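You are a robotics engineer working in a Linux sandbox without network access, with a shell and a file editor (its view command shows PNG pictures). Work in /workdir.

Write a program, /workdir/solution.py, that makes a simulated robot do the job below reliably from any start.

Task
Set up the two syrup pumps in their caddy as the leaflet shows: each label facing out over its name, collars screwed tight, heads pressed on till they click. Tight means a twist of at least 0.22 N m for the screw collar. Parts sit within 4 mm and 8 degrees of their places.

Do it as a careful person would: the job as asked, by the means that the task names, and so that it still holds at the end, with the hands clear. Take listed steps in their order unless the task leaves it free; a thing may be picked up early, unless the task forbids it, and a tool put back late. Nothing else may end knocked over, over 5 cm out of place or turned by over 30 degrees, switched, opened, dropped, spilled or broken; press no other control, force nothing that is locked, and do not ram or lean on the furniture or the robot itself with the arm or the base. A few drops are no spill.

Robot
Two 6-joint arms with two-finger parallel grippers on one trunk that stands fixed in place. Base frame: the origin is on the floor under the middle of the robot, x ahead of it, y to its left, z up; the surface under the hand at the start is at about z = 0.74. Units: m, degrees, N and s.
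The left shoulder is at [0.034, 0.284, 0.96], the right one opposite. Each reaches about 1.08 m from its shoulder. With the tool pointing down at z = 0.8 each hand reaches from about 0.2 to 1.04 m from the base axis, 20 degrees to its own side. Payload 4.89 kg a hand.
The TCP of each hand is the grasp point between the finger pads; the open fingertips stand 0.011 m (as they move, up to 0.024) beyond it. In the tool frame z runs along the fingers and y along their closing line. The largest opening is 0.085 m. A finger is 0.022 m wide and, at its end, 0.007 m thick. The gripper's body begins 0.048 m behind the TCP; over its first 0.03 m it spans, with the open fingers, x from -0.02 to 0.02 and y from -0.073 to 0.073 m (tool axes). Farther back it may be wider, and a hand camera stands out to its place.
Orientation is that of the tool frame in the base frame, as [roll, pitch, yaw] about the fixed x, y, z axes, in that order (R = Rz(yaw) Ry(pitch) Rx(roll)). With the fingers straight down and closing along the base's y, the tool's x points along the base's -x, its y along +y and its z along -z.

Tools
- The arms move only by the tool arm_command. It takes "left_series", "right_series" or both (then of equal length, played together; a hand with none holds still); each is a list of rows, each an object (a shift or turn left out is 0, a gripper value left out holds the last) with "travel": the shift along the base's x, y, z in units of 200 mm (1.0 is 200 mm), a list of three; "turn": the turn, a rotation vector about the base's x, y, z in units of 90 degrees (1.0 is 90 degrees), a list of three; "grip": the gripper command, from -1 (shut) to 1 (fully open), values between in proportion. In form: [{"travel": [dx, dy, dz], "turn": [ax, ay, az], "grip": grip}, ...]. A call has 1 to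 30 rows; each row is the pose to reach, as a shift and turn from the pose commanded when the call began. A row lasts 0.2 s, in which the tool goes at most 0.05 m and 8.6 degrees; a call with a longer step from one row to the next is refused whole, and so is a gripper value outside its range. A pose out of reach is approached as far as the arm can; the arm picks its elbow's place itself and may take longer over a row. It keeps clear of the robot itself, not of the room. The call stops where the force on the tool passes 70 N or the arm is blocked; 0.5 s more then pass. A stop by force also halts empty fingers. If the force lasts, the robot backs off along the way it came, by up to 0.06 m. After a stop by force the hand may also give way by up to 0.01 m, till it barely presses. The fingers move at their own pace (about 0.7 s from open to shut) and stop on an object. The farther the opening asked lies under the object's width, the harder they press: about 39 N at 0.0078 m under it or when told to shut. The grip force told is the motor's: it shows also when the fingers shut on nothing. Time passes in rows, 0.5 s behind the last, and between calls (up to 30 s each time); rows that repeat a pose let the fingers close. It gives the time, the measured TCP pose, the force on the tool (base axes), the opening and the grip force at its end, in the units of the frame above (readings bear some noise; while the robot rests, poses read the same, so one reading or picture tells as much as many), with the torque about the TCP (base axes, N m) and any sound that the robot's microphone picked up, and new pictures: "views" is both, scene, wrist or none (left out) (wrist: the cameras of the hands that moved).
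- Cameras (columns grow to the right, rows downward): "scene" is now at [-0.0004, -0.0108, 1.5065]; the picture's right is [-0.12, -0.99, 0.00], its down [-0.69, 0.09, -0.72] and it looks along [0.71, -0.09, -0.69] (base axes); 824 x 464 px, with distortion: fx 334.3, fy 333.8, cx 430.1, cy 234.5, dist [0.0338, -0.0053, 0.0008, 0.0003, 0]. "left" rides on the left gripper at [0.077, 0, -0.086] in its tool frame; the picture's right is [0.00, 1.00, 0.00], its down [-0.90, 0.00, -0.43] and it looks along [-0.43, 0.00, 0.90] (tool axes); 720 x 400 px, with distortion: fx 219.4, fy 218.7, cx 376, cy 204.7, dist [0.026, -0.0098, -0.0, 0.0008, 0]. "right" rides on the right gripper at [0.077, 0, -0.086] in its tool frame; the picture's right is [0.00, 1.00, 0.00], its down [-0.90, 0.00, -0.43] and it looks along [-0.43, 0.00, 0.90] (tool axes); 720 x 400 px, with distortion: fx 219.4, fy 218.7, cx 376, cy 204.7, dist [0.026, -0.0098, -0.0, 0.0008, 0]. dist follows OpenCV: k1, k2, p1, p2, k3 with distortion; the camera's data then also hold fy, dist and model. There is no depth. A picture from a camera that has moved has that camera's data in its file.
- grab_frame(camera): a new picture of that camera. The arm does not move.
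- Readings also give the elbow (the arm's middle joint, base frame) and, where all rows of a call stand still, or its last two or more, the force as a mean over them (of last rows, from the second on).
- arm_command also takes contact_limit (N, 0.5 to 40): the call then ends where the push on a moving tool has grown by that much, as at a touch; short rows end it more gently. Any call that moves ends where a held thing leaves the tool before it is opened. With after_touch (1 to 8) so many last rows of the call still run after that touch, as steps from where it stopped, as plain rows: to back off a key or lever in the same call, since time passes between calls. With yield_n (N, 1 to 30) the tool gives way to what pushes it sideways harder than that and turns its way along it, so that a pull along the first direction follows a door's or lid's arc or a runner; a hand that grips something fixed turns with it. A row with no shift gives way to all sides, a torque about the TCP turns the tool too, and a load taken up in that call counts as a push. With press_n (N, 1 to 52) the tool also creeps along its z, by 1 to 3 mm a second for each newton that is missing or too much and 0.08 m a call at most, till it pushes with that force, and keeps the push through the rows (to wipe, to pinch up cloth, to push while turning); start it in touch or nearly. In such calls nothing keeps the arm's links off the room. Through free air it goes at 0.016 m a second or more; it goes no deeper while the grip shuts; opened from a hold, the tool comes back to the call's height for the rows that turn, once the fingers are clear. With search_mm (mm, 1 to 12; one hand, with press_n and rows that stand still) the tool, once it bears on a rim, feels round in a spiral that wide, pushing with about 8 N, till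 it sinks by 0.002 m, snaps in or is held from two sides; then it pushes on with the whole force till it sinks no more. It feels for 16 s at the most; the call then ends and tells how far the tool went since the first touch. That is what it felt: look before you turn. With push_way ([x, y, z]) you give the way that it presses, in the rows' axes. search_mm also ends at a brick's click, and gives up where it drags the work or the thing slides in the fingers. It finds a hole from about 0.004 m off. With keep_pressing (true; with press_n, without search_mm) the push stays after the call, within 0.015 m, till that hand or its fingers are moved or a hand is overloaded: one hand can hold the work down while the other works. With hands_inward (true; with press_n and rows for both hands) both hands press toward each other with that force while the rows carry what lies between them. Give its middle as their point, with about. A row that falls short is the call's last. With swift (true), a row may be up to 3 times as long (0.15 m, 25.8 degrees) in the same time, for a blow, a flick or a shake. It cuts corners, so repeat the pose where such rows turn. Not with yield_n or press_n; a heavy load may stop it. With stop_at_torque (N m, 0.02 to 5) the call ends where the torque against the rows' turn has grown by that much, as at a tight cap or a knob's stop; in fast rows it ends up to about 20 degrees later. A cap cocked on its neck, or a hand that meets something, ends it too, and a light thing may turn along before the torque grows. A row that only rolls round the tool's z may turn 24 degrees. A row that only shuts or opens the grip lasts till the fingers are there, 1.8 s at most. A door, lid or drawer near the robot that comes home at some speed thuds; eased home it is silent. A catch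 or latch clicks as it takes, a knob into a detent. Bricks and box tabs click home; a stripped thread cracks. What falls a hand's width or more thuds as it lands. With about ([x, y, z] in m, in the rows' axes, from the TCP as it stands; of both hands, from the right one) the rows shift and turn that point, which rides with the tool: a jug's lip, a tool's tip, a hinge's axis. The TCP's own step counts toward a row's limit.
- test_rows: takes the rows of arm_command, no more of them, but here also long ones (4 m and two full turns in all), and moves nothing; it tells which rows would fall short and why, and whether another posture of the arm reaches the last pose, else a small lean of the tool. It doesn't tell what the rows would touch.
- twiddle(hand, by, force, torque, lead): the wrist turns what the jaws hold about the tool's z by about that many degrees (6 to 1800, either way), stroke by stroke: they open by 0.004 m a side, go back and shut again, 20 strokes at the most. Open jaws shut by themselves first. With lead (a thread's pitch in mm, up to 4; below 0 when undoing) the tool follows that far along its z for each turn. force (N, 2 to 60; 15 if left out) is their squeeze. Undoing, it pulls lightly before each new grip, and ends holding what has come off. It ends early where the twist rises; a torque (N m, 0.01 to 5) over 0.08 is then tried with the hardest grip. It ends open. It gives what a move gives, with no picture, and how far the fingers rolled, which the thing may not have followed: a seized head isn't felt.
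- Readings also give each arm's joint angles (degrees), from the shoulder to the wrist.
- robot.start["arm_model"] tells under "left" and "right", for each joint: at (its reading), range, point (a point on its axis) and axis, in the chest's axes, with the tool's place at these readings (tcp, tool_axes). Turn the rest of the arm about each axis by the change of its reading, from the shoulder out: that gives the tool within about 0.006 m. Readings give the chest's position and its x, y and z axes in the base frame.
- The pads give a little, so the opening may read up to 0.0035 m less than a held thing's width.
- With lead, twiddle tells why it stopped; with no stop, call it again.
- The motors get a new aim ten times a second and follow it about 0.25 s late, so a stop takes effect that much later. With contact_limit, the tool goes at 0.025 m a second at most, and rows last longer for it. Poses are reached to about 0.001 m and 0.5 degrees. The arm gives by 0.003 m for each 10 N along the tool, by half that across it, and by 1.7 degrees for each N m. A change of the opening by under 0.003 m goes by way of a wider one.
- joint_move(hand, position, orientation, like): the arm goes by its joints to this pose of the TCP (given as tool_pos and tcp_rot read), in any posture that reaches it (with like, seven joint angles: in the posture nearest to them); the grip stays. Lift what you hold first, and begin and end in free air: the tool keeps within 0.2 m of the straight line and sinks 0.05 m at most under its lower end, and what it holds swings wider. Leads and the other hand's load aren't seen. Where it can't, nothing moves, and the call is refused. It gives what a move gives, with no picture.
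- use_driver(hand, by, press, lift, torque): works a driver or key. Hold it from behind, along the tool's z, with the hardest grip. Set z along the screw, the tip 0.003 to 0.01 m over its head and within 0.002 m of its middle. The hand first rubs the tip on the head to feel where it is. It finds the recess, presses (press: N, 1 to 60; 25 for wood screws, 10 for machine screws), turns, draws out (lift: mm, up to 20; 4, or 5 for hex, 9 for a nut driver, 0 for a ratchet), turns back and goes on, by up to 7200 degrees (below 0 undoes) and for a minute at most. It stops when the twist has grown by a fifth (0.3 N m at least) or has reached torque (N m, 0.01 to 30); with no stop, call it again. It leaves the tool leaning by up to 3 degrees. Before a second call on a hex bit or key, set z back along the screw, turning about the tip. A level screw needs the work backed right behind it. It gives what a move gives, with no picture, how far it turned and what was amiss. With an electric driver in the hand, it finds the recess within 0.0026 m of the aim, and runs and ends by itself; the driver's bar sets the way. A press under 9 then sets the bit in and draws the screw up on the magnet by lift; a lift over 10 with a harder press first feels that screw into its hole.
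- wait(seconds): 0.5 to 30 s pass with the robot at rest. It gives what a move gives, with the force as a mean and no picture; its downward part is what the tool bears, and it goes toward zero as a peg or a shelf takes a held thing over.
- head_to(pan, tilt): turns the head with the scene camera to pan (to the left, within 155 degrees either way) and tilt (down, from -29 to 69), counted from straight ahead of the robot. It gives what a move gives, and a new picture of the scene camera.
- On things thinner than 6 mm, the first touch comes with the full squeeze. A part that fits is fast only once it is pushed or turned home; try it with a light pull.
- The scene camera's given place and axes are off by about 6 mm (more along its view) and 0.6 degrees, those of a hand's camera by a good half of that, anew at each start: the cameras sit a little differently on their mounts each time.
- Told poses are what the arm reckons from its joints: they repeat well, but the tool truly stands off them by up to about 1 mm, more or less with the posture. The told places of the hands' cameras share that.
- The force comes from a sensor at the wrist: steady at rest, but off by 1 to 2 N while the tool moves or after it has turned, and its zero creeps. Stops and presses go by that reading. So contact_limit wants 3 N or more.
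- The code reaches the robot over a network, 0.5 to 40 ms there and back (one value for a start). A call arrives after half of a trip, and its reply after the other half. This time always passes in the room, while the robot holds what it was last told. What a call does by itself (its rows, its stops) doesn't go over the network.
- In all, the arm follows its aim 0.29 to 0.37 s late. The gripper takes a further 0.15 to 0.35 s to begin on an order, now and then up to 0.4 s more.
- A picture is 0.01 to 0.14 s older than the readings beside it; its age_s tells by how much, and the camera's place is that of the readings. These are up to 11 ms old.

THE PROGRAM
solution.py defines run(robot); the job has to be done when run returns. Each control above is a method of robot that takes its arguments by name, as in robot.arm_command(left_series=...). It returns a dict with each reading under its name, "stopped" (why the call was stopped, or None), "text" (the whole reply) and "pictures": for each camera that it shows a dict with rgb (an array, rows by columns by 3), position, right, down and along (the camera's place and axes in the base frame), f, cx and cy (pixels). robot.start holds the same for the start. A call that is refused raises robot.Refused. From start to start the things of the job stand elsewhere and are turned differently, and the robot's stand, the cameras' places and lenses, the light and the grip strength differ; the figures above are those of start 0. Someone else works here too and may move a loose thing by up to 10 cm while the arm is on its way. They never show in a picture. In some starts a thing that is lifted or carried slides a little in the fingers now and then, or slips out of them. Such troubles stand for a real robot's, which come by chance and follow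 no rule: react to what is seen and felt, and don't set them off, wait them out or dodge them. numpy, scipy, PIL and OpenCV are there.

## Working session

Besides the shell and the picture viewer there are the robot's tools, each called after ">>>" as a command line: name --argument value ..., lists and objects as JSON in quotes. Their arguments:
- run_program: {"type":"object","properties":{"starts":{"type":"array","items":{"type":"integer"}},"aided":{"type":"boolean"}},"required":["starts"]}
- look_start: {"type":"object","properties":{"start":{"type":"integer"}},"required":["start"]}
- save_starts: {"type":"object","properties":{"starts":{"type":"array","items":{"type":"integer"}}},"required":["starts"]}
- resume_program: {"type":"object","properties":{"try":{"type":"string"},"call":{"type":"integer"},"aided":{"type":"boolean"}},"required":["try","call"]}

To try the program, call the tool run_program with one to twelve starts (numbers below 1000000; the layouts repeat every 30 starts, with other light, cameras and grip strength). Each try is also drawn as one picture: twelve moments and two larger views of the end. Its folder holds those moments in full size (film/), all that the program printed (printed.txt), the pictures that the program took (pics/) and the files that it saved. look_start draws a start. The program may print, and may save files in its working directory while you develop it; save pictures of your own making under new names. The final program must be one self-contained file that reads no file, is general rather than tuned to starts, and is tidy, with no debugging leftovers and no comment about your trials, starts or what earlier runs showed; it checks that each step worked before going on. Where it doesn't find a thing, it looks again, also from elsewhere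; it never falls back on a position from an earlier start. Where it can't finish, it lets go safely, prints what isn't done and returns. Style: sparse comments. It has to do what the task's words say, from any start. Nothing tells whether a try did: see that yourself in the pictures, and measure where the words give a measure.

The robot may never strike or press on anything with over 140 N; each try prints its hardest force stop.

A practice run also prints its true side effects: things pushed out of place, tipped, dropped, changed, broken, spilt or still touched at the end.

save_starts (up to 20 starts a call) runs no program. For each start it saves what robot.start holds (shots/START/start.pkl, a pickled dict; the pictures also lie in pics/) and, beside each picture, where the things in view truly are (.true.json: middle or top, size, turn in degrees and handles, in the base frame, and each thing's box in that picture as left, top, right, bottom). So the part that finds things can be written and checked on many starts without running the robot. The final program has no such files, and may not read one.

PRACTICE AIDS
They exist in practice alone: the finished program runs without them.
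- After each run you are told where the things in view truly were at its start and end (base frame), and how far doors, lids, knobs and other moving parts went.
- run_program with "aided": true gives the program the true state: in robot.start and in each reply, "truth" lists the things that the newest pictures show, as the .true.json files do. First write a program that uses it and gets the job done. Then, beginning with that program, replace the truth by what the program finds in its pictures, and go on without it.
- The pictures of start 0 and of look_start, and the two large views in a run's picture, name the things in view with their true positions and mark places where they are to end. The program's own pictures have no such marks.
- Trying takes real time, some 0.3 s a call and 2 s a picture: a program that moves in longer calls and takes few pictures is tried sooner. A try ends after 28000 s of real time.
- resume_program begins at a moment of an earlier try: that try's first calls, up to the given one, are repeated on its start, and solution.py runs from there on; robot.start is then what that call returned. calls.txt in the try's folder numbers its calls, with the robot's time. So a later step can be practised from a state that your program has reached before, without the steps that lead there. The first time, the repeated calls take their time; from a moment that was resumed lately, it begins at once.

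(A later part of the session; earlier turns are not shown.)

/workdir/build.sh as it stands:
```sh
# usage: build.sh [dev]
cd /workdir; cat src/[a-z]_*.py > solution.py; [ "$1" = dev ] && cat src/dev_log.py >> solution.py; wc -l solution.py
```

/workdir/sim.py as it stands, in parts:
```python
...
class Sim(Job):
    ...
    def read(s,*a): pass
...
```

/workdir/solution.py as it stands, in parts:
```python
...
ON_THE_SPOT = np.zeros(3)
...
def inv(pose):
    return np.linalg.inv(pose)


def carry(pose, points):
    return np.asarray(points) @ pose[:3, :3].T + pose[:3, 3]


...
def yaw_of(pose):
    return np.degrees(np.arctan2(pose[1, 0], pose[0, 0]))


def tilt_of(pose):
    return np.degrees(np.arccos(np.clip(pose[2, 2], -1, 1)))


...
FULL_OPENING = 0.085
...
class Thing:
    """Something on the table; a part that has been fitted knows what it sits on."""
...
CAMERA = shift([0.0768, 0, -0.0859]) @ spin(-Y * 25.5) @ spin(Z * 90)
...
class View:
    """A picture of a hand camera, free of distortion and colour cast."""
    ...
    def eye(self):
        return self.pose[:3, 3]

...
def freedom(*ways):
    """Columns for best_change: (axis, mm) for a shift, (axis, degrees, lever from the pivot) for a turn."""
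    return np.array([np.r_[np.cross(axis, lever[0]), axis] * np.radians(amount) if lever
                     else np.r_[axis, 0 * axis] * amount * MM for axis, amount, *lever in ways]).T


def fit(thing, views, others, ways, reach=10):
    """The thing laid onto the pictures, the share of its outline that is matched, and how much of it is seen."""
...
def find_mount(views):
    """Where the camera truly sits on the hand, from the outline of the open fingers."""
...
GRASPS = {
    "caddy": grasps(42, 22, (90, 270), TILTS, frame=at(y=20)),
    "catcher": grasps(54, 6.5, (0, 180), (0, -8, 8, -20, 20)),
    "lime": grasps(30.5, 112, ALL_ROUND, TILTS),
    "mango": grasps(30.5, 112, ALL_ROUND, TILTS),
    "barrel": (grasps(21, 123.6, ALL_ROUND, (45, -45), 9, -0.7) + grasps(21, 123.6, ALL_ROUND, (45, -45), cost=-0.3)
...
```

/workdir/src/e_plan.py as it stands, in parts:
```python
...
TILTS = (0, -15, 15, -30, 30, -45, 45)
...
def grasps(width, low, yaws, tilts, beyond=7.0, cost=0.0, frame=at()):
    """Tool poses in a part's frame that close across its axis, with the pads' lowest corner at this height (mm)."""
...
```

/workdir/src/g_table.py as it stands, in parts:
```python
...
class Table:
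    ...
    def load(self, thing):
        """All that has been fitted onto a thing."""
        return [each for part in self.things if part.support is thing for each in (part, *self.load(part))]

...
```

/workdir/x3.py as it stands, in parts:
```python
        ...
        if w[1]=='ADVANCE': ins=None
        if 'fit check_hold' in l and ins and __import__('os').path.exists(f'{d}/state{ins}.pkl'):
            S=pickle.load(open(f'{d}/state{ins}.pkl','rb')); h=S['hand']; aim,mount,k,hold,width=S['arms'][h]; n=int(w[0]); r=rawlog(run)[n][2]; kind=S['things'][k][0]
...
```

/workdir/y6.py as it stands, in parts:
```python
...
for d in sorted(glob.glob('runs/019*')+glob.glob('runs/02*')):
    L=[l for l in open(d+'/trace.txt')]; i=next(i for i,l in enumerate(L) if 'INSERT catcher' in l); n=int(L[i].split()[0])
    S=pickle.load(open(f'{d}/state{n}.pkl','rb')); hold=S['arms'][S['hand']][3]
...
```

View /tmp/a.png

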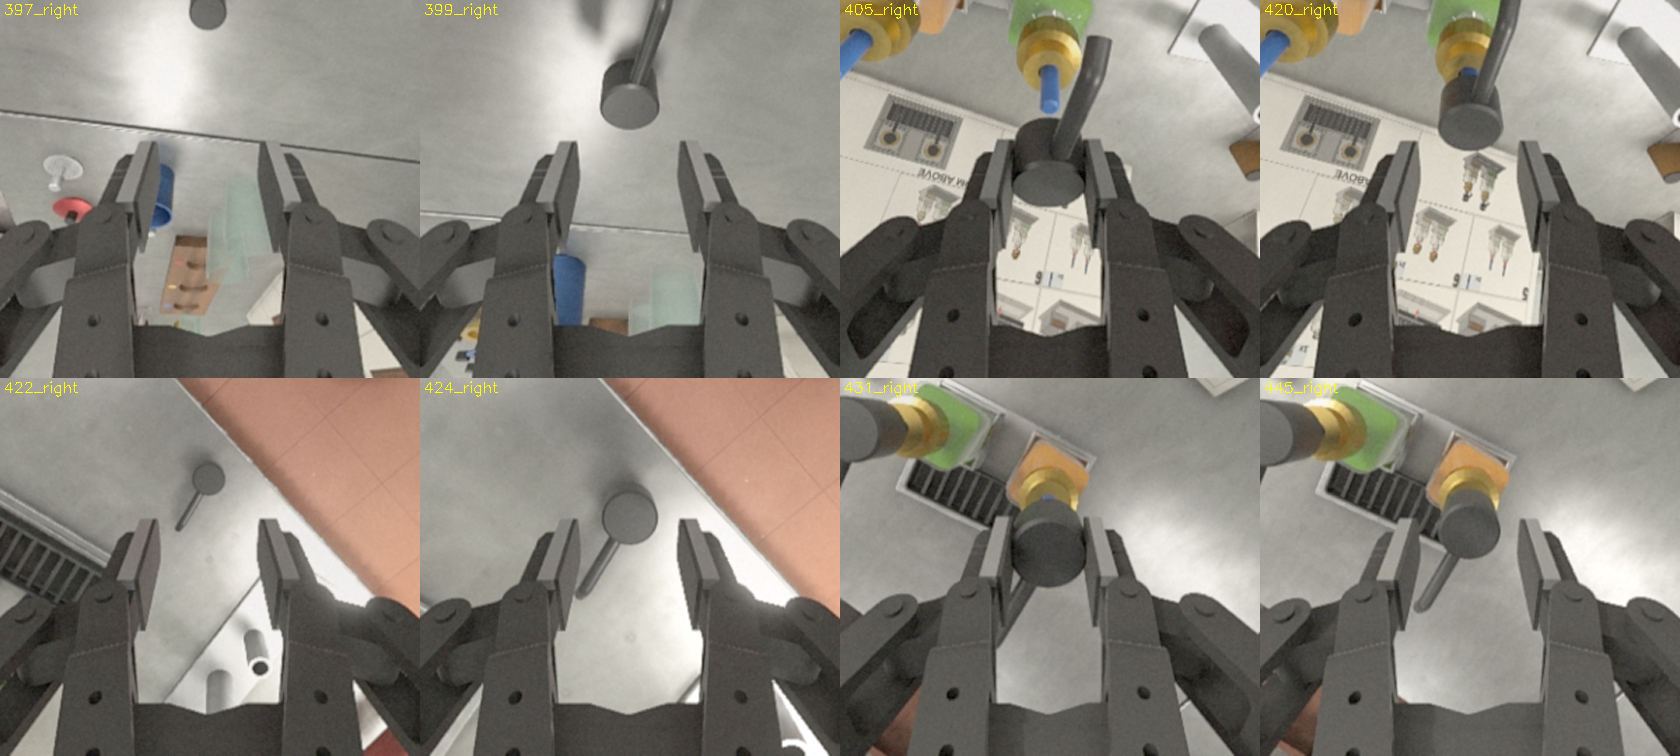

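```bash
cd /workdir; grep -H "check_hold head\|hold head" runs/0{19,21,24,27}_*/trace.txt | sed 's/runs\///; s/\/trace.txt//; s/  */ /g; s/fit check_hold//; s/moved//' | awk '{split($NF,a,"/"); if (a[2]>=2 || a[1]>=3) print}' | cut -c1-170; cat replay.py | head -40; sed -n 40,75p src/e_plan.py; grep -n "def fit" -A42 src/c_vision.py
```

```text
021_start161:373  head q 0.61 seen 47  [-0.4 0. 1.3] [-0. 0. 0.8] err [ 0.1 -0.3 2. ] yaw 1 tilt 0.3/4
021_start161:373  head q 0.66 seen 47  [-0. -0.1 -0.6] [-4.3 -0.6 0.2] err [ 0.5 -0.4 0.1] yaw 0 tilt 4.6/4
021_start161:373  head q 0.66 seen 47  [-0. 0.1 0.1] [0.1 0. 0. ] err [ 0.5 -0.3 0.2] yaw 0 tilt 4.5/4
021_start171:461  head q 0.55 seen 40  [-0.4 0.1 -2.1] [ 0. -0. -3.3] err [ 0.7 -0.1 -1.2] yaw -2 tilt 0.3/4
021_start171:461  head q 0.84 seen 40  [-0.3 0.4 -1.9] [ 3.7 -1.9 -1.6] err [ 0.8 0.2 -1. ] yaw -0 tilt 4.5/4
021_start171:461  head q 0.85 seen 40  [-0.2 -0.2 0.3] [-0.3 0.2 -0.2] err [ 0.6 -0. -0.7] yaw -0 tilt 4.1/4
024_start182:316  head q 0.55 seen 41  [-0.7 0.4 2.1] [-5.3 -1.8 -2. ] err [-0.1 0.4 1.9] yaw -2 tilt 5.4/0
024_start182:316  head q 0.55 seen 41  [-0. 0.1 -0.2] [ 0. 0. -0.1] err [-0.2 0.5 1.8] yaw -2 tilt 5.4/0
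024_start182:342  head q 0.57 seen 42  [-0.3 -1. 4. ] [-3.2 -1.1 -1.4] err [-0.1 -1.3 3.9] yaw -1 tilt 3.5/0
024_start182:342  head q 0.59 seen 39  [ 0.1 -0.3 0.4] [-0.3 -0.1 -0.3] err [-0. -1.5 4.3] yaw -1 tilt 3.8/0
024_start184:349  head q 0.54 seen 19  [-0.7 0.5 -1.3] [1.9 4.8 0.5] err [ 0. 0.1 -1.3] yaw 0 tilt 5.1/0
024_start184:349  head q 0.56 seen 19  [-0.4 0.2 0.2] [ 0. 0. -0.1] err [-0.4 0.3 -1.2] yaw 0 tilt 5.2/0
024_start186:311  head q 0.88 seen 39  [-0. 1.2 -0.3] [ 0. -0. -3.6] err [0.3 0.5 0.5] yaw -1 tilt 0.1/3
024_start186:311  head q 0.88 seen 38  [-0.3 0.7 -1.3] [-0.3 -4. -2.2] err [ 0.1 -0. -0.6] yaw 1 tilt 3.9/3
024_start186:311  head q 0.89 seen 38  [-0.2 0. 0.3] [ 0. 0.2 -0.1] err [-0.1 0. -0.3] yaw 1 tilt 3.6/3
024_start188:309  head q 0.58 seen 35  [-0.2 0.7 2.5] [ 3.8 -1.1 0.1] err [-0.5 1.3 2.4] yaw -0 tilt 3.9/0
024_start188:309  head q 0.57 seen 35  [ 0.1 0.1 -0.1] [ 0.3 -0.1 -0. ] err [-0.4 1.4 2.3] yaw -0 tilt 4.2/0
024_start190:371  head q 0.55 seen 35  [-0.7 0.4 1.8] [-5.4 0.4 -2.6] err [-0.9 0.2 1.9] yaw -2 tilt 5.6/0
024_start190:371  head q 0.55 seen 35  [-0.1 -0.1 0.2] [-0. 0. -0.] err [-1. 0.1 2.2] yaw -2 tilt 5.6/0
024_start190:395  head q 0.61 seen 40  [ 0. -0.1 0.3] [-0. -0. 0.8] err [ 0.2 -0.4 -0.4] yaw 1 tilt 90.1/90
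024_start190:395  head q 0.60 seen 40  [ 0. -0.1 0.3] [ 0. -0.8 0.6] err [ 0.2 -0.4 -0.4] yaw -3 tilt 89.3/90
024_start190:395  head q 0.61 seen 39  [-0. -0. 0.] [-0. -0. 0.1] err [ 0.1 -0.4 -0.3] yaw -3 tilt 89.3/90
024_start190:410  head q 0.84 seen 24  [ 0.4 -0.1 0.1] [-0. -0. -0.2] err [ 0.6 -0.2 0.2] yaw -0 tilt 31.9/32
024_start190:410  head q 0.84 seen 24  [ 0.4 -0.1 0. ] [ 0. 0.6 -0.1] err [ 0.6 -0.3 0.1] yaw -0 tilt 32.5/32
024_start190:410  head q 0.85 seen 24  [ 0.2 -0.1 -0.1] [-0. -0.3 -0.1] err [ 0.8 -0.3 0.1] yaw -0 tilt 32.2/32
024_start190:454  head q 0.65 seen 23  [0.1 0. 0.4] [ 0. -0. 0.7] err [ 1. 0.3 -1.1] yaw 3 tilt 32.4/32
024_start190:454  head q 0.66 seen 23  [ 0.1 -0.1 0.3] [-0. 0.8 1. ] err [ 1. 0.2 -1.2] yaw 3 tilt 33.2/32
024_start190:454  head q 0.68 seen 23  [ 0. -0.1 0. ] [-0. 0. 0.2] err [ 1. 0.1 -1.1] yaw 4 tilt 33.2/32
024_start194:327  head q 0.68 seen 34  [ 0.1 -0.1 3. ] [-5.8 1.2 0. ] err [0. 0.1 3.3] yaw 0 tilt 5.9/0
024_start194:327  head q 0.68 seen 34  [-0. -0. 0.] [ 0. -0. 0.] err [0. 0.1 3.3] yaw 0 tilt 5.9/0
027_start250:699  head q 0.33 seen 33  [ 0.2 -0.3 -4.4] [0. 0. 0.1] err [ 0.4 -0.3 4.6] yaw 1 tilt 0.1/12
027_start250:699  head q 0.53 seen 22  [ 0.1 -0.6 -10.9] [15.9 7.9 0.3] err [ 0.3 -0.5 -1.9] yaw 1 tilt 17.9/12
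027_start250:699  head q 0.58 seen 22  [-0.2 0.4 0.3] [ 0. 0. -0.5] err [ 0.1 -0.1 -1.7] yaw 0 tilt 17.9/12
"""Replays a run with its own solution.py and records the calls of fit."""
import sys, pickle, io, contextlib, numpy as np
from logs import read
class Done(BaseException): pass
def record(run):
    L=read('/workdir/runs/'+run); G={}; exec(compile(open(f'/workdir/runs/{run}/solution.py').read(),'sol','exec'),G)
    class R:
        start=L[0][2]; n=0
        class Refused(Exception): pass
        def __getattr__(s,name):
            def call(**a):
                s.n+=1
                if s.n>=len(L) or set(a)!=set(L[s.n][1]): raise Done
                return L[s.n][2]
            return call
    r=R(); out=[]; f0=G['fit']; v0=G['Arm'].view
    def view(a): v=v0(a); v.n,v.hand=r.n,a.hand; return v
    G['Arm'].view=view
    def fit(t,views,others,*a):
        res=f0(t,views,others,*a); fr=sys._getframe(1); who=fr.f_code.co_name
        if who not in('search','look'):
            group=fr.f_locals.get('things',[t])
            out.append(dict(run=run,n=r.n,who=who,up=fr.f_back.f_code.co_name,things=[(g.kind,g.pose) for g in group],views=[(v.n,v.hand,v.tool,v.mount,v.opening,[(h.kind,h.pose) for h in v.held]) for v in views],others=[(o.kind,o.pose) for o in others],pose=res[0].pose,q=res[1],seen=res[2],truth=L[r.n][2].get('truth')))
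        return res
    G['fit']=fit
    with contextlib.redirect_stdout(io.StringIO()):
        try: G['_run'](r)
        except Done: pass
    print(run,r.n,len(L),len(out)); pickle.dump(out,open(f'/workdir/runs/{run}/fits.pkl','wb'))
if __name__=='__main__':
    for a in sys.argv[1:]: record(a)


GRASPS = {
    "caddy": grasps(42, 22, (90, 270), TILTS, frame=at(y=20)),
    "catcher": grasps(54, 6.5, (0, 180), (0, -8, 8, -20, 20)),
    "lime": grasps(30.5, 112, ALL_ROUND, TILTS),
    "mango": grasps(30.5, 112, ALL_ROUND, TILTS),
    "barrel": (grasps(21, 123.6, ALL_ROUND, (45, -45), 9, -0.7) + grasps(21, 123.6, ALL_ROUND, (45, -45), cost=-0.3)
               + grasps(21, 123.6, ALL_ROUND, (30, 60, -60, -75))),
    "plunger": grasps(10, 61, ALL_ROUND, TILTS) + grasps(10, 61, (90, 270), (45, 60, -60), beyond=-4, cost=1),
    "collar": grasps(39.5, 4, ALL_ROUND, [0]) + grasps(39.5, 3, ALL_ROUND, TILTS[1:], cost=0.7),
    "head": grasps(30, 3.5, (60, 75, 90, 105, 120, 240, 255, 270, 285, 300), TILTS),
}
# These serve only to put a part down elsewhere.
SPARE_GRASPS = {
    "catcher": [grasp for x in (-30, 30) for grasp in grasps(54, 4, (0, 180), TILTS, cost=1, frame=at(x))],
    **dict.fromkeys(SYRUPS, grasps(56, 62, (0, 90, 180, 270), (45, -45, 60, -60, -75), 9, -0.5)
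                    + grasps(56, 30, (90, 270), (90, -90, 110, -110, 130, -130), 9)
                    + grasps(59.6, 30, (75, 105, 255, 285), (90, -90, 110, -110, 130, -130), 9, 0.2)),
    "barrel": [grasp for width, low in ((21, 93), (21, 76), (21, 124), (7.6, 40), (7.6, 20))
               for grasp in crosswise(width, low, min(8, width / 2), abs(low - 90) / 30)],
    "plunger": [grasp for width, low in ((14.4, 29), (10, 52), (10, 66), (10, 78), (12, 4))
                for grasp in crosswise(width, low, 4.5, abs(low - 45) / 30)],
    "collar": (grasps(39.5, 8, ALL_ROUND, (0, -25, 25, -45, 45, -55, -65, -90, 90), frame=at(z=33) @ DOWN)
               + grasps(29, 22, ALL_ROUND, TILTS, cost=1.5)),
    "head": ([grasp for low in (22, 34) for grasp in crosswise(7.5, low, 4, low / 30, at(z=17) @ spin(X * 90))]
             + grasps(30, 13, ALL_ROUND, (0, -25, 25, -50, -60), frame=at(z=24) @ DOWN)
             + grasps(30, -11, (0, 180), (50, -50, 60, -60), -2)
             + grasps(24, -6, (0, 180), TILTS, 0, 1, at(z=12) @ spin(Y * 90) @ spin(Z * 90))
             + grasps(24, -6, (0, 180), TILTS, 0, 1, at(z=12) @ spin(-Y * 90) @ spin(Z * 90))),
}
# The poses in which a part can be put down, the most useful first. A tipped head falls onto its foot.
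LAYS = {kind: sorted((rest[0] for rest in RESTS[kind][kind == "plunger":]), key=tilt_of) for kind in FITTINGS}
LAYS["head"][1:1] = [spin_about(X * side * 0.015, Y * side * 32) for side in (-1, 1)]


228:def fit(thing, views, others, ways, reach=10):
229-    """The thing laid onto the pictures, the share of its outline that is matched, and how much of it is seen."""
230-    quality = seen = 0.0
231-    for scale, span in ((1.0, reach), (0.3, 4)):
232-        edges, outline = [], []
233-        for view in views:
234-            found = visible_edges(thing, view, others)
235-            if found:
236-                edges.append(Edges(view, *found, thing.centre, span))
237-                outline.append(~np.char.startswith(found[3], "~") | (found[3] == "~steel"))
238-        if not edges:
239-            return thing, 0.0, 0.0
240-        change, matched = best_change(edges, ways * scale)
241-        thing = thing.moved(twist(change, thing.centre) @ thing.pose)
242-        weight = np.concatenate([e.weight for e in edges]) * np.concatenate(outline)
243-        seen = weight.sum()
244-        quality = weight @ matched / max(seen, 1e-6)
245-    return thing, quality, seen
246-
247-
248-def find_mount(views):
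249-    """Where the camera truly sits on the hand, from the outline of the open fingers."""
250-    view = copy.copy(views[0])
251-    view.rgb, view.tool, view.mount = np.mean([v.rgb for v in views], 0).astype(np.float32), np.eye(4), CAMERA
252-    ends = np.r_[HAND_OUTLINE, HAND_OUTLINE[:, ::-1] * [1, -1, 1]]
253-    share = np.linspace(0, 1, 7)[:, None]
254-    points = (ends[:, :1] * (1 - share) + ends[:, 1:] * share).reshape(-1, 3)
255-    tangents = np.repeat((ends[:, 1] - ends[:, 0]) / 6, 7, 0)
256-    outward = np.cross(tangents, points - view.eye)
257-    bright = cv2.GaussianBlur(np.clip(view.rgb[..., 1], 45, 90), (0, 0), 2.0)
258-    across = unit(view.project(points + outward * 0.01) - view.project(points))
259-    shifts = np.array(list(itertools.product(range(-8, 9), range(-8, 9), range(-14, 15, 2)))) * MM
260-    pixels = view.pixels(carry(inv(CAMERA), points) - shifts[:, None])
261-    contrast = (sample(bright, pixels + 2.5 * across) - sample(bright, pixels - 2.5 * across)).sum(1)
262-    view.mount = CAMERA @ shift(shifts[contrast.argmax()])
263-    ways = freedom(*[(axis, 3) for axis in (X, Y, Z)], *[(axis, 0.6, ON_THE_SPOT) for axis in (X, Y, Z)])
264-    for span in (6, 3):
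265-        shown = view.project(points)[:, 1] < view.size[1] - 8
266-        edges = Edges(view, points[shown], tangents[shown], outward[shown], np.full(shown.sum(), "black"),
267-                      view.eye, span)
268-        view.mount = inv(twist(best_change([edges], ways)[0], view.eye)) @ view.mount
269-    return view.mount
```

```bash
cd /workdir; cat track.py; for d in runs/0*_start*/; do r=$(basename $d); [ -f $d/log.pkl ] || continue; python track.py $r head 2>/dev/null | tr ';' '\n' | sed 's/\[ */[/' | awk -v r=$r '{z=$4; sub(/\]/,"",z); if (z>925 && $5>=2 && $5<40) s=s" "$1":"z"/"$5} END{if (s) print r, s}'; done 2>&1 | cut -c1-200
```

```text
"""track.py run kind [from to]: true places of the things of a kind whenever they change."""
import pickle,sys,numpy as np
run,kind=sys.argv[1:3]; a,b=(map(int,sys.argv[3:5]) if len(sys.argv)>3 else (0,9999))
fh=open(f'/workdir/runs/{run}/log.pkl','rb'); n=-1; seen=[]
while n<b:
    try: _,_,r=pickle.load(fh); n+=1
    except Exception: break
    for t in r.get('truth') or []:
        if kind in t['name'] and not any(np.linalg.norm(np.subtract(t['centre'],c))<.0025 for c in seen):
            seen.append(t['centre'])
            if n>=a: print(n,np.round(np.array(t['centre'])*1000).astype(int),t['tilt'],round(t['yaw']),end='; ')
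print()
014_start22  424:983/2 435:983/14
014_start7  466:932/2 488:978/4 492:949/3 493:937/3 498:933/3
020_start124  553:958/11 554:958/11 556:943/11 557:935/11 566:932/10 569:928/10
020_start128  459:965/3 460:966/3 462:946/3 463:938/3 469:935/4 472:932/4
020_start134  670:959/10 672:947/10 673:936/10 681:933/10 685:929/10
020_start138  492:964/4 494:948/4 495:938/4 500:935/4 503:932/4
021_start161  372:965/4
021_start171  460:964/4
024_start186  310:964/3 312:948/3 313:938/3 319:935/3 322:931/3
027_start250  697:957/12 698:956/12 700:950/6 701:942/6 707:939/6 711:935/6
```

```bash
cd /workdir; cat > endtilt.py <<'EOF'
import pickle,sys,numpy as np
for run in sys.argv[1:]:
    fh=open(f'/workdir/runs/{run}/log.pkl','rb'); n=-1; out=[]
    while True:
        try: _,_,r=pickle.load(fh); n+=1
        except Exception: break
        h=[(round(t['centre'][2]*1000,1),t['tilt']) for t in r.get('truth') or [] if 'head' in t['name'] and t['centre'][2]>0.9]
        if h and (not out or out[-1][1]!=h): out.append((n,h))
    print(run,n,out[-5:])
EOF
python endtilt.py 020_start124 020_start134 027_start250; grep -n "def grasps" -B2 -A14 src/e_plan.py | head -40; grep -n "def plan_move" -A24 src/e_plan.py;  grep -n "def picks_of" -A18 src/e_plan.py
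```

```text
020_start124 573 [(563, [(932.0, 0), (933.0, 11)]), (566, [(932.0, 0), (932.0, 10)]), (568, [(932.0, 0), (930.0, 10)]), (569, [(932.0, 0), (928.0, 10)]), (570, [(932.0, 0), (930.0, 7)])]
020_start134 1114 [(678, [(934.0, 10)]), (681, [(933.0, 10)]), (683, [(932.0, 10)]), (685, [(929.0, 10)]), (686, [(930.0, 7)])]
027_start250 715 [(704, [(940.0, 6), (932.0, 0)]), (707, [(939.0, 6), (932.0, 0)]), (709, [(938.0, 6), (932.0, 0)]), (711, [(935.0, 6), (932.0, 0)]), (712, [(934.0, 5), (932.0, 0)])]
19-
20-
21:def grasps(width, low, yaws, tilts, beyond=7.0, cost=0.0, frame=at()):
22-    """Tool poses in a part's frame that close across its axis, with the pads' lowest corner at this height (mm)."""
23-    found = []
24-    for yaw, tilt in itertools.product(yaws, tilts):
25-        lean = np.sin(np.radians(tilt))
26-        pose = frame @ spin(Z * yaw) @ at(beyond * lean, 0, low + 11 * abs(lean)) @ pointing(0, tilt)
27-        found.append(Grasp(pose @ shift(-Z * fingertip(width * MM)), width * MM,
28-                           cost + abs(tilt) / 60 + 0.3 * (tilt < 0)))
29-    return found
30-
31-
32-def crosswise(width, low, depth, cost, frame=at()):
33-    """Grasps across a lying rod, with the pads' lowest corner that deep under its axis (mm)."""
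34-    found = []
35-    for lean in range(-40, 41, 10):
--
230-
231-
232:def grasps_for(kind, lay):
233-    """The grasps with which a part can be put down that way up."""
234-    poses = np.array(alike(kind, on_table(0, 0, 0) @ lay))
235-    return [grasp for grasp in GRASPS[kind] + SPARE_GRASPS[kind]
236-            if any(np.isfinite(sideways(poses @ grasp.pose))
237-                   & (headroom(laden(grasp.width + SLACK), poses @ grasp.pose) > 0.0015))]
238-
239-
240-def picks_of(part, choices, rooms):
241-    """The ways to take hold of the part, the easiest first."""
242-    picks = []
243-    for (hand, room), width in itertools.product(rooms.items(), {grasp.width for grasp in choices}):
244-        options = [grasp for grasp in choices if grasp.width == width]
245-        costs = strain(hand, part.pose @ [grasp.pose for grasp in options], lift_of(part), width + SLACK, room)
246-        for failed in part.tried[1:]:
253:def plan_move(part, picks, goals, rise, rooms):
254-    """The easiest way to bring the part to one of the goals after one of the picks, or None."""
255-    moves = []
256-    for (hand, room), width in itertools.product(rooms.items(), {pick.grasp.width for pick in picks}):
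257-        pairs = [(pick, goal) for pick in picks if (pick.hand, pick.grasp.width) == (hand, width) for goal in goals]
258-        if pairs:
259-            tools = np.round([goal @ pick.grasp.pose for pick, goal in pairs], 5) + 0.0
260-            tools, index = np.unique(tools, axis=0, return_inverse=True)
261-            ends = strain(hand, tools, rise, width + SLACK, room)[index.ravel()]
262-            moves += [Move(pick.cost + end + 0.05 * norm(goal[:3, 0] - part.pose[:3, 0]), hand, pick.grasp, goal)
263-                      for (pick, goal), end in zip(pairs, ends) if end < np.inf]
264-    for move in sorted(moves, key=lambda move: move.cost)[:12]:
265-        start, end = raised(part.pose @ move.grasp.pose, lift_of(part)), raised(move.goal @ move.grasp.pose, rise)
266-        if route(move.hand, start, end, laden(move.grasp.width, part, inv(move.grasp.pose)), rooms[move.hand]):
267-            return move
268-    return None
269-
270-
271-def free_places(part, lay, room, table_edge):
272-    """Poses in which the part could be put down that way up, the roomy and near ones first."""
273-    lay = shift(-Thing(part.kind, lay).centre * [1, 1, 0]) @ lay
274-    yaws = [0] if part.kind == "collar" and abs(lay[2, 2]) > 0.9 else range(0, 360, 45)
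275-    spots = np.array(list(itertools.product(np.arange(table_edge + 0.05, 0.93, 0.03), np.arange(-0.33, 0.34, 0.03),
276-                                            [TABLE + 0.004])))
277-    spots = spots[room.distances(spots).min(1) > 0.03]
240:def picks_of(part, choices, rooms):
241-    """The ways to take hold of the part, the easiest first."""
242-    picks = []
243-    for (hand, room), width in itertools.product(rooms.items(), {grasp.width for grasp in choices}):
244-        options = [grasp for grasp in choices if grasp.width == width]
245-        costs = strain(hand, part.pose @ [grasp.pose for grasp in options], lift_of(part), width + SLACK, room)
246-        for failed in part.tried[1:]:
247-            costs += [0.6 * (failed.hand == hand and norm(turn_between(failed.grasp.pose, grasp.pose)) < 25)
248-                      for grasp in options]
249-        picks += [Move(cost + grasp.cost, hand, grasp, None) for cost, grasp in zip(costs, options) if cost < np.inf]
250-    return sorted(picks, key=lambda pick: pick.cost)
251-
252-
253-def plan_move(part, picks, goals, rise, rooms):
254-    """The easiest way to bring the part to one of the goals after one of the picks, or None."""
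255-    moves = []
256-    for (hand, room), width in itertools.product(rooms.items(), {pick.grasp.width for pick in picks}):
257-        pairs = [(pick, goal) for pick in picks if (pick.hand, pick.grasp.width) == (hand, width) for goal in goals]
258-        if pairs:
```

```bash
cd /workdir; export OMP_NUM_THREADS=1 OPENBLAS_NUM_THREADS=1; cat > z1.py <<'EOF'
import json, glob, sys, numpy as np
from PIL import Image
from solution import *
def load(f):
    j=json.load(open(f)); j['rgb']=np.array(Image.open(f[:-4]+'png').convert('RGB'))
    P=np.eye(4); P[:3,:3]=Rotation.from_matrix(np.array([j['right'],j['down'],j['along']]).T).as_matrix(); P[:3,3]=j['position']
    return j, P@inv(CAMERA)
for run in sys.argv[1:]:
    files = sorted(glob.glob(f'runs/{run}/pics/*_[lr]*.json'), key=lambda f:int(f.split('/')[-1].split('_')[0]))
    for f,g in ((files[-6],files[-5]),(files[-2],files[-1])):
        hand='left' if 'left' in f else 'right'
        first=[load(x) for x in files if hand in x][:7]
        mount=find_mount([View(j,t,CAMERA,FULL_OPENING,None) for j,t in first])
        j,tool=load(f); view=View(j,tool,mount,0.030,None)
        res=[]
        for grasp in GRASPS['head']:
            held=Thing('head',tool@inv(grasp.pose))
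            if tilt_of(held.pose)>4: continue
            across, lever = tool[:3, 1], held.centre - carry(tool, Z * 0.017)
            slid,q,_=fit(held,[view],[],freedom((X,.6),(Y,.6),(Z,5),(Z,1,ON_THE_SPOT)),20)
            ways = freedom((X, 0.6), (Y, 0.6), (Z, 3), (Z, 1.5, ON_THE_SPOT), (across, 8, lever))
            sw,b,_=fit(fit(held,[view],[],ways,20)[0],[view],[],ways,8)
            res.append((round(max(q,b),2),round(yaw_of(grasp.pose)+180)%360,round(q,2),round((slid.centre-held.centre)[2]*1e3,1),round(b,2),round((sw.centre-held.centre)[2]*1e3,1),round(tilt_of(sw.pose),1)))
        print(run,f.split('/')[-1],[tuple(map(float,r)) for r in sorted(res)[::-1][:1]])
EOF
python z1.py $(ls runs | grep "^02[56]_")
```

```text
025_start211 376_left.json [(0.55, 60.0, 0.54, 0.1, 0.55, -0.2, 0.4)]
025_start211 403_right.json [(0.79, 60.0, 0.72, -0.3, 0.79, 0.1, 0.5)]
025_start213 353_right.json [(0.95, 240.0, 0.95, 0.2, 0.95, 0.3, 0.1)]
025_start213 379_right.json [(0.95, 240.0, 0.95, -0.3, 0.95, -0.2, 0.2)]
025_start215 359_right.json [(0.74, 60.0, 0.74, 0.2, 0.74, -0.0, 0.3)]
025_start215 385_right.json [(0.9, 60.0, 0.9, 0.6, 0.9, 0.7, 0.3)]
025_start217 529_right.json [(0.04, 90.0, 0.02, -2.4, 0.04, 0.1, 4.6)]
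025_start217 541_right.json [(0.77, 240.0, 0.77, 0.1, 0.77, -0.1, 0.3)]
025_start219 372_right.json [(0.91, 105.0, 0.91, 0.2, 0.91, 0.2, 0.3)]
025_start219 399_right.json [(0.89, 60.0, 0.89, 0.2, 0.89, 0.2, 0.2)]
025_start221 339_right.json [(0.8, 105.0, 0.79, 0.1, 0.8, -0.0, 0.5)]
025_start221 366_right.json [(0.91, 60.0, 0.91, 0.2, 0.91, 0.1, 0.1)]
025_start223 411_right.json [(0.92, 240.0, 0.91, 0.3, 0.92, 0.5, 0.0)]
025_start223 437_left.json [(0.6, 105.0, 0.6, -0.4, 0.6, -0.5, 0.1)]
025_start226 370_right.json [(0.9, 240.0, 0.9, 1.1, 0.9, 1.0, 0.2)]
025_start226 396_right.json [(0.91, 60.0, 0.91, 0.9, 0.91, 0.9, 0.1)]
025_start227 381_right.json []
025_start227 396_right.json [(0.92, 300.0, 0.91, -0.2, 0.92, -0.1, 0.5)]
025_start229 375_right.json [(0.07, 120.0, 0.07, 6.7, 0.06, 5.2, 5.9)]
025_start229 390_right.json [(0.75, 120.0, 0.74, -0.3, 0.75, -0.6, 0.6)]
025_start231 333_right.json [(0.74, 60.0, 0.73, -0.1, 0.74, -0.5, 0.6)]
025_start231 359_right.json [(0.88, 60.0, 0.88, -0.7, 0.88, -0.7, 0.5)]
025_start233 349_left.json [(0.89, 120.0, 0.89, -0.6, 0.89, -0.7, 0.3)]
025_start233 377_right.json [(0.84, 90.0, 0.83, -0.1, 0.84, -0.5, 0.2)]
026_start230 447_right.json [(0.95, 240.0, 0.95, 0.6, 0.95, 0.4, 0.5)]
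026_start230 471_right.json [(0.65, 240.0, 0.62, 1.4, 0.65, 1.5, 1.5)]
026_start232 331_right.json [(0.71, 60.0, 0.71, -0.8, 0.71, -1.1, 0.6)]
026_start232 358_right.json [(0.93, 105.0, 0.93, 0.1, 0.93, -0.1, 0.1)]
026_start235 327_right.json [(0.76, 60.0, 0.76, 0.2, 0.76, -0.0, 0.6)]
026_start235 353_right.json [(0.92, 60.0, 0.92, 0.5, 0.92, 0.5, 0.1)]
026_start236 340_right.json [(0.47, 60.0, 0.44, -0.4, 0.47, 1.3, 5.8)]
026_start236 364_right.json [(0.87, 285.0, 0.87, -0.6, 0.87, -0.7, 0.2)]
026_start237 355_left.json [(0.91, 120.0, 0.91, -0.7, 0.91, -0.8, 0.4)]
026_start237 381_right.json [(0.75, 60.0, 0.75, -0.5, 0.75, -0.6, 0.5)]
026_start239 611_right.json [(0.87, 60.0, 0.86, -0.1, 0.87, 0.0, 0.8)]
026_start239 638_right.json [(0.87, 300.0, 0.87, 0.1, 0.87, -0.0, 0.2)]
026_start240 405_right.json [(0.93, 105.0, 0.91, -0.1, 0.93, 0.2, 0.3)]
026_start240 431_right.json [(0.82, 300.0, 0.8, 0.5, 0.82, -2.1, 3.7)]
026_start248 419_right.json [(0.83, 240.0, 0.83, 0.5, 0.73, -0.4, 5.6)]
026_start248 436_left.json [(0.84, 300.0, 0.81, -1.0, 0.84, -1.2, 0.6)]
026_start250 616_right.json [(0.8, 120.0, 0.8, -0.4, 0.8, -0.6, 0.5)]
026_start250 640_left.json [(0.68, 270.0, 0.67, -0.4, 0.68, -0.6, 0.2)]
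026_start252 368_left.json [(0.89, 120.0, 0.89, 0.5, 0.89, 0.4, 0.1)]
026_start252 394_right.json [(0.92, 60.0, 0.92, -0.2, 0.92, -0.3, 0.2)]
026_start258 443_right.json [(0.74, 60.0, 0.74, -0.1, 0.74, -0.2, 0.3)]
026_start258 468_right.json [(0.79, 60.0, 0.79, -0.5, 0.79, -0.6, 0.3)]
026_start268 356_left.json [(0.75, 60.0, 0.74, 0.1, 0.75, -0.1, 0.1)]
026_start268 382_right.json [(0.92, 60.0, 0.92, 0.2, 0.91, 0.2, 0.0)]
```

```bash
cd /workdir; export OMP_NUM_THREADS=1 OPENBLAS_NUM_THREADS=1; python - <<'EOF'
p='src/e_plan.py'; s=open(p).read()
old='''    "head": grasps(30, 3.5, (60, 75, 90, 105, 120, 240, 255, 270, 285, 300), TILTS),
'''
new='''    # With its spout toward the camera, a head shows best how it lies in the fingers.
    "head": grasps(30, 3.5, range(60, 121, 15), TILTS) + grasps(30, 3.5, range(240, 301, 15), TILTS, cost=0.6),
'''
if old in s: open(p,'w').write(s.replace(old,new))
EOF
bash build.sh; diff solution.py old/final_a.py; head -20 sim.py; (timeout 560 python sim.py $(seq 0 14) > /tmp/s1.txt 2>&1 & timeout 560 python sim.py $(seq 15 29) > /tmp/s2.txt 2>&1; wait); cut -c1-160 /tmp/s1.txt /tmp/s2.txt | tail -40
```

```text
1945 solution.py
883,884c883
<     # With its spout toward the camera, a head shows best how it lies in the fingers.
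<     "head": grasps(30, 3.5, range(60, 121, 15), TILTS) + grasps(30, 3.5, range(240, 301, 15), TILTS, cost=0.6),
---
>     "head": grasps(30, 3.5, (60, 75, 90, 105, 120, 240, 255, 270, 285, 300), TILTS),
"""Decision logic on a kinematic stand-in."""
from dev import *
class Fake:
    class Refused(Exception): pass
    def __init__(s):
        s.p={h:shift([.42,.57*SIDE[h],1.1])@DOWN for h in HANDS}; s.g={h:.085 for h in HANDS}; s.t=0; s.start=s.rep(); s.bad=0
    def rep(s):
        r=dict(stopped=getattr(s,'stop',None),heard='snap',text='')
        for h in HANDS: r.update({h+'_tool_pos':s.p[h][:3,3],h+'_tcp_rot':Rotation.from_matrix(s.p[h][:3,:3]).as_euler('xyz',degrees=True),h+'_finger_gap':s.g[h],h+'_force':[0,0,0],h+'_wrist_torque':[0,0,s.t*(s.g[h]==getattr(s,'w',0))]})
        return r
    def arm_command(s,**k):
        for h in HANDS:
            p0=s.p[h]
            for r in k.get(h+'_series',[]):
                q=spin(np.array(r['turn'])*90)@p0; q[:3,3]=p0[:3,3]+np.array(r['travel'])*.2; m=3 if k.get('swift') else 1
                assert apart(q,s.p[h])<=.05*m and norm(turn_between(q,s.p[h]))<=8.6*m,(apart(q,s.p[h]),norm(turn_between(q,s.p[h])))
                if np.isnan(solve_arm(h,q)[0]).any():
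                    f=sys._getframe(2); f=f.f_back if f.f_code.co_name in('move','feel') else f; s.out.append('UNREACH:'+f.f_code.co_name) if not s.out or 'UNR' not in s.out[-1] else 0
                s.p[h]=q; s.t+=.2
                if 'grip' in r: s.g[h]=(r['grip']+1)*.0425 if r['grip']>-1 else s.w
 0 DRAG30/0 bar:r0.6/80 DOWN85 cad:r0.1 cat:r3.7 lim:r0.8/30 man:r0.3/15 bar:r0.3/45 bar:r0.7/45 plu:l0.4/15 plu:r0.5/15 col:r1.1/15 col:l0.5 col:r1.1/15 col:r0
 1 cat:r2.9/15 DOWN0 cat:r1.6 lim:r0.1 man:l0.1 bar:r0.3/45 bar:r0.9/90 DOWN85 bar:r0.3/45 plu:l0.3 col:r0.2 col:l1.1/15 col:l0.2 hea:l0.0 hea:r0.6/30 346s cpu1
 2 bar:r0.3/90 DOWN85 cat:r1.6 lim:r0.0 man:r0.3/15 bar:l0.3/45 bar:l0.5/90 DOWN85 bar:l0.3/45 plu:r0.3 plu:l0.5/15 col:r0.2 col:r1.1/15 col:l0.8 hea:r0.1 hea:r
 3 DRAG15/-25 cad:l0.0 cat:l1.5 lim:r0.3/15 man:r0.3 bar:l4.6/75 bar:l0.7/80 DOWN85 bar:l0.3/45 plu:l0.4/15 plu:l0.3 col:r1.1/15 col:r0.8 col:r0.9 hea:r0.6/15 h
 4 DRAG44/0 cad:l0.0 cat:l1.5 lim:r0.1 man:r0.9/15 bar:l0.3/45 bar:l1.3/90 DOWN85 bar:l0.3/45 plu:l0.3 col:r0.3 col:r1.1/15 col:l0.2 hea:l0.1 hea:r0.9/30 350s c
 5 cat:r1.6 lim:r0.0 man:r0.3 bar:l3.0/60 bar:l1.6/120 DOWN85 bar:l0.3/45 plu:r0.3 plu:l0.5/15 col:r0.2 col:r0.6 hea:r0.0 hea:r0.3/15 302s cpu18
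 6 cat:r1.6 lim:r0.0 man:r0.0 bar:r0.3/45 bar:r3.2/80 DOWN85 bar:r0.3/45 plu:r0.3 col:r0.2 hea:r0.1 hea:r0.7 295s cpu13
 7 cat:r1.5 lim:r0.1 man:r0.1 bar:l0.3/45 bar:l4.6/75 plu:l0.3 col:r0.2 col:l1.0 hea:r0.0 hea:r0.1 292s cpu11
 8 cat:l1.5 lim:l0.0 man:r0.6/30 bar:l0.3/45 bar:l2.9/75 plu:l0.3 plu:l0.4/15 col:l0.2 col:l1.1/15 hea:r0.4/15 hea:r0.7 DOWN0 hea:l0.6/15 304s cpu11
 9 cat:r1.6 lim:r0.3/15 man:r0.3/15 bar:l4.5/75 bar:l1.3/110 DOWN85 bar:l0.3/45 plu:r0.4/15 col:l1.1/15 col:l5.4/45 col:r0.3 hea:l0.4/15 hea:r1.0 UNREACH:settle
10 cat:r1.5 lim:r0.0 man:r0.6/15 DOWN0 man:r0.3/15 bar:l1.3/45 bar:l0.7/80 DOWN85 bar:l0.3/45 plu:r0.3 plu:l0.4/15 col:r0.2 col:r1.1/15 hea:r0.1 hea:r0.4/15 342
11 cat:r1.6 lim:r0.1 man:r0.0 bar:l0.3/45 bar:l0.4/90 DOWN85 bar:l0.3/45 plu:r0.3 plu:l0.3 col:r0.2 hea:r0.1 313s cpu14
12 cat:r1.5 lim:r0.2 man:r0.1 bar:r1.0/80 DOWN85 bar:r0.3/45 bar:l0.8/80 DOWN85 bar:r0.3/45 plu:l0.3 plu:r0.4/15 col:r0.5 col:r0.2 hea:l0.1 hea:r0.1 341s cpu25
13 DRAG30/0 cad:l0.0 cat:l1.5 lim:r0.2 man:r0.3/15 bar:r2.5/75 bar:r0.5/90 DOWN85 bar:r0.3/45 plu:l0.4/15 plu:l0.3 col:r0.4 col:r1.1/15 col:l0.2 hea:r0.5 hea:l0
14 cat:r1.6 lim:r0.1 man:r0.3/15 bar:r0.3/45 bar:l0.7/100 DOWN85 bar:l0.3/45 plu:r0.3 plu:r0.4/15 col:r0.2 col:r1.1/15 hea:r0.1 hea:r0.4/15 303s cpu14
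15 DRAG44/-25 cad:l0.3/15 cat:l1.5 lim:r0.6/15 DOWN0 lim:l0.3/15 man:r0.8/30 bar:l1.4/120 DOWN85 bar:r0.3/45 bar:l1.7/120 DOWN85 bar:r0.5/45 plu:l0.4/15 col:l1.
16 cat:r1.6 lim:r0.3/15 man:r0.0 bar:l4.9/75 bar:l1.3/110 DOWN85 bar:l0.3/45 plu:r0.4/15 plu:r0.3 col:r1.0 col:r0.2 hea:l0.4/15 hea:r0.1 319s cpu12
17 DRAG30/0 cad:r0.0 cat:r1.6 lim:r0.1 man:r0.0 bar:l3.8/75 bar:l1.0/80 DOWN85 bar:l0.3/45 plu:r0.3 plu:r0.4/15 col:r0.2 hea:r0.1 hea:r5.0/30 DOWN0 hea:r0.3 338
18 cat:r1.5 lim:r0.0 man:r0.1 bar:l0.3/45 bar:r2.7/75 plu:r0.3 plu:r0.4/15 col:r0.2 hea:r0.1 288s cpu8
19 bar:r0.3/90 DOWN85 cat:r1.6 lim:r0.3/15 man:r0.0 bar:r0.3/45 bar:r1.3/45 plu:r0.4/15 plu:l0.5/15 col:r1.1/15 col:r0.2 hea:r0.7/15 hea:r0.1 309s cpu9
20 cat:r1.6 lim:r0.1 man:r0.3/15 bar:l0.7/80 DOWN85 bar:l0.3/45 bar:r0.5/90 DOWN85 bar:l0.3/45 plu:r0.4/15 plu:l0.3 col:r0.3 col:r0.2 hea:l0.3/15 hea:r0.1 344s 
21 cat:r1.5 lim:r0.0 man:l0.1 bar:r1.9/60 bar:l2.7/75 plu:r0.3 plu:l0.4/15 col:r0.2 col:l0.6 hea:r0.1 hea:r0.3/15 305s cpu14
22 cat:r1.6 lim:r0.0 man:r0.3/15 bar:l0.7/45 bar:r2.9/75 plu:r0.3 plu:r0.4/15 col:r0.2 col:r1.1/15 col:r0.4 hea:r0.1 hea:r0.3/15 294s cpu11
23 cat:r1.5 lim:l1.8/15 man:l0.3/15 bar:l0.3/45 bar:l0.6/80 DOWN85 bar:r0.3/45 plu:l0.3 plu:r0.3 col:r0.2 hea:l0.1 hea:r0.1 318s cpu16
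24 cat:r1.6 lim:r0.1 man:r0.1 bar:r0.3/45 bar:l1.6/45 plu:r0.3 col:r0.2 hea:r0.1 277s cpu12
25 cat:r1.6 lim:r0.0 man:r0.0 bar:r0.3/45 bar:r0.6/45 plu:r0.3 col:r0.2 hea:r0.1 282s cpu9
26 cat:r1.5 lim:r0.1 man:r0.4/15 bar:l0.7/45 bar:l5.0/75 plu:r0.3 plu:l0.4/15 col:r0.2 col:r0.7 hea:r0.1 hea:r0.6/15 303s cpu10
27 cat:r1.6 lim:r0.1 man:r0.1 bar:l3.1/90 DOWN85 bar:l0.3/45 bar:l1.0/120 DOWN85 bar:r0.3/45 plu:l0.3 plu:r0.5/15 col:l0.2 col:r1.1 hea:l0.1 hea:r0.1 355s cpu20
28 cat:r1.5 lim:r0.3/15 man:r0.2 bar:l0.6/45 bar:l0.5/90 DOWN85 bar:l0.3/45 plu:l0.3 plu:l0.4/15 col:r1.1/15 col:l0.2 col:r1.5/30 col:r0.2 hea:l0.2 hea:r0.2 329
29 DRAG44/-25 cad:r0.3/15 cat:r1.5 lim:r0.3/15 man:r0.5/15 bar:r0.3/45 bar:l0.5/90 DOWN85 bar:r0.3/45 plu:r0.4/15 col:r1.1/15 col:r0.5 col:r1.1/15 col:r1.0 hea:
```

```bash
cd /workdir; export OMP_NUM_THREADS=1 OPENBLAS_NUM_THREADS=1; cat /tmp/s1.txt /tmp/s2.txt | grep -i "UNR\|not done\|trouble\|Error" | sed 's/.*\(hea:[^ ]* hea:.*\)/\1/' ; echo old; cp solution.py /tmp/new.py; cp old/final_a.py solution.py; head -5 dev.py; timeout 300 python sim.py 8 9 17 | sed 's/^\(...\).* col:[^ ]* \(hea.*\)/\1 \2/'; cp /tmp/new.py solution.py; grep -n "def strain" -A24 src/e_plan.py; grep -n "def rise_of" -A6 src/e_plan.py; sed -n 12,18p src/e_plan.py
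```

```text
hea:l0.4/15 hea:r1.0 UNREACH:settle 351s cpu26
hea:l0.5/30 hea:r0.4/15 397s cpu20
old
"""Offline helpers: loads the source modules into one namespace."""
import glob, time, sys
for f in sorted(glob.glob('/workdir/src/[a-z]_*.py')): exec(compile(open(f).read(), f, 'exec'))
from logs import read, survey as survey_log
from mont import mont
 8  hea:r0.4/15 hea:r0.7 DOWN0 hea:l0.6/15 304s cpu12
 9  hea:l0.4/15 hea:r1.0 UNREACH:settle 351s cpu30
17  hea:r0.1 hea:r5.0/30 DOWN0 hea:r0.3 338s cpu17
124:def strain(hand, poses, rise, opening, room):
125-    """How awkward it is to come down to each pose from that far over it; infinite where it can't be done."""
126-    solids = gripper(round(opening / MM))
127-    fingers, body = solids[:4], solids[4:]
128-    cost = sideways(poses) if rise else np.zeros(len(poses))
129-    for height in (0, rise, min(rise / 2, 0.03)):
130-        here = raised(poses, height)
131-        joints, corners = solve_arm(hand, here)
132-        cost[np.isnan(joints[:, 0]) | (headroom(fingers, here) < 0.0015)] = np.inf
133-        fine = np.flatnonzero(np.isfinite(cost))
134-        if not len(fine):
135-            break
136-        here, joints = here[fine], joints[fine]
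137-        near = room.clearance(fingers, here, 0.008)
138-        far = np.min([room.clearance(body, here), headroom(body, here), room.arm_clearance(corners[fine])], 0)
139-        total = (ramp(joints[:, 2], 35, 12) ** 2 + ramp(abs(joints[:, 5]), 145, 170)
140-                 + ramp(abs(joints[:, 4] - 90), 50, 75) + ramp(near, 0.008, 0.0) + 3 * ramp(far, 0.025, 0.0) ** 2)
141-        cost[fine] = np.where((near < 0.0005) | (far < 0.002), np.inf, np.maximum(cost[fine], total))
142-    return cost
143-
144-
145-def sweeps(start, end, step=0.04):
146-    """The two ways to turn from one pose to another while going straight; what is upright stays so."""
147-    quaternion = Rotation.from_matrix(end[:3, :3] @ start[:3, :3].T).as_quat()
148-    yaw = wrap(2 * np.degrees(np.arctan2(quaternion[2], quaternion[3])))
224:def rise_of(part):
225-    return FITTINGS[part.kind].depth * MM + 0.02
226-
227-
228-def alike(kind, pose):
229-    """The poses in which a part looks the same as in this one."""
230-    return [pose @ spin(Z * turn) for turn in FITTINGS[kind].turns]
# Then the turns that leave it the same.
Fitting = collections.namedtuple("Fitting", "height depth slack travel turns")
FITTINGS = {"catcher": Fitting(0, 37, 1.4, 0, (0, 180)), **dict.fromkeys(POCKETS, Fitting(0, 37, 10, 0, [0])),
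            "barrel": Fitting(14, 118, 9, 0, ALL_ROUND), "plunger": Fitting(92, 56, 10, 0, ALL_ROUND),
            "collar": Fitting(128, 56, 4, 9, ALL_ROUND), "head": Fitting(179, 6, 3, 7, [0])}
Grasp = collections.namedtuple("Grasp", "pose width cost")
Move = collections.namedtuple("Move", "cost hand grasp goal")
```

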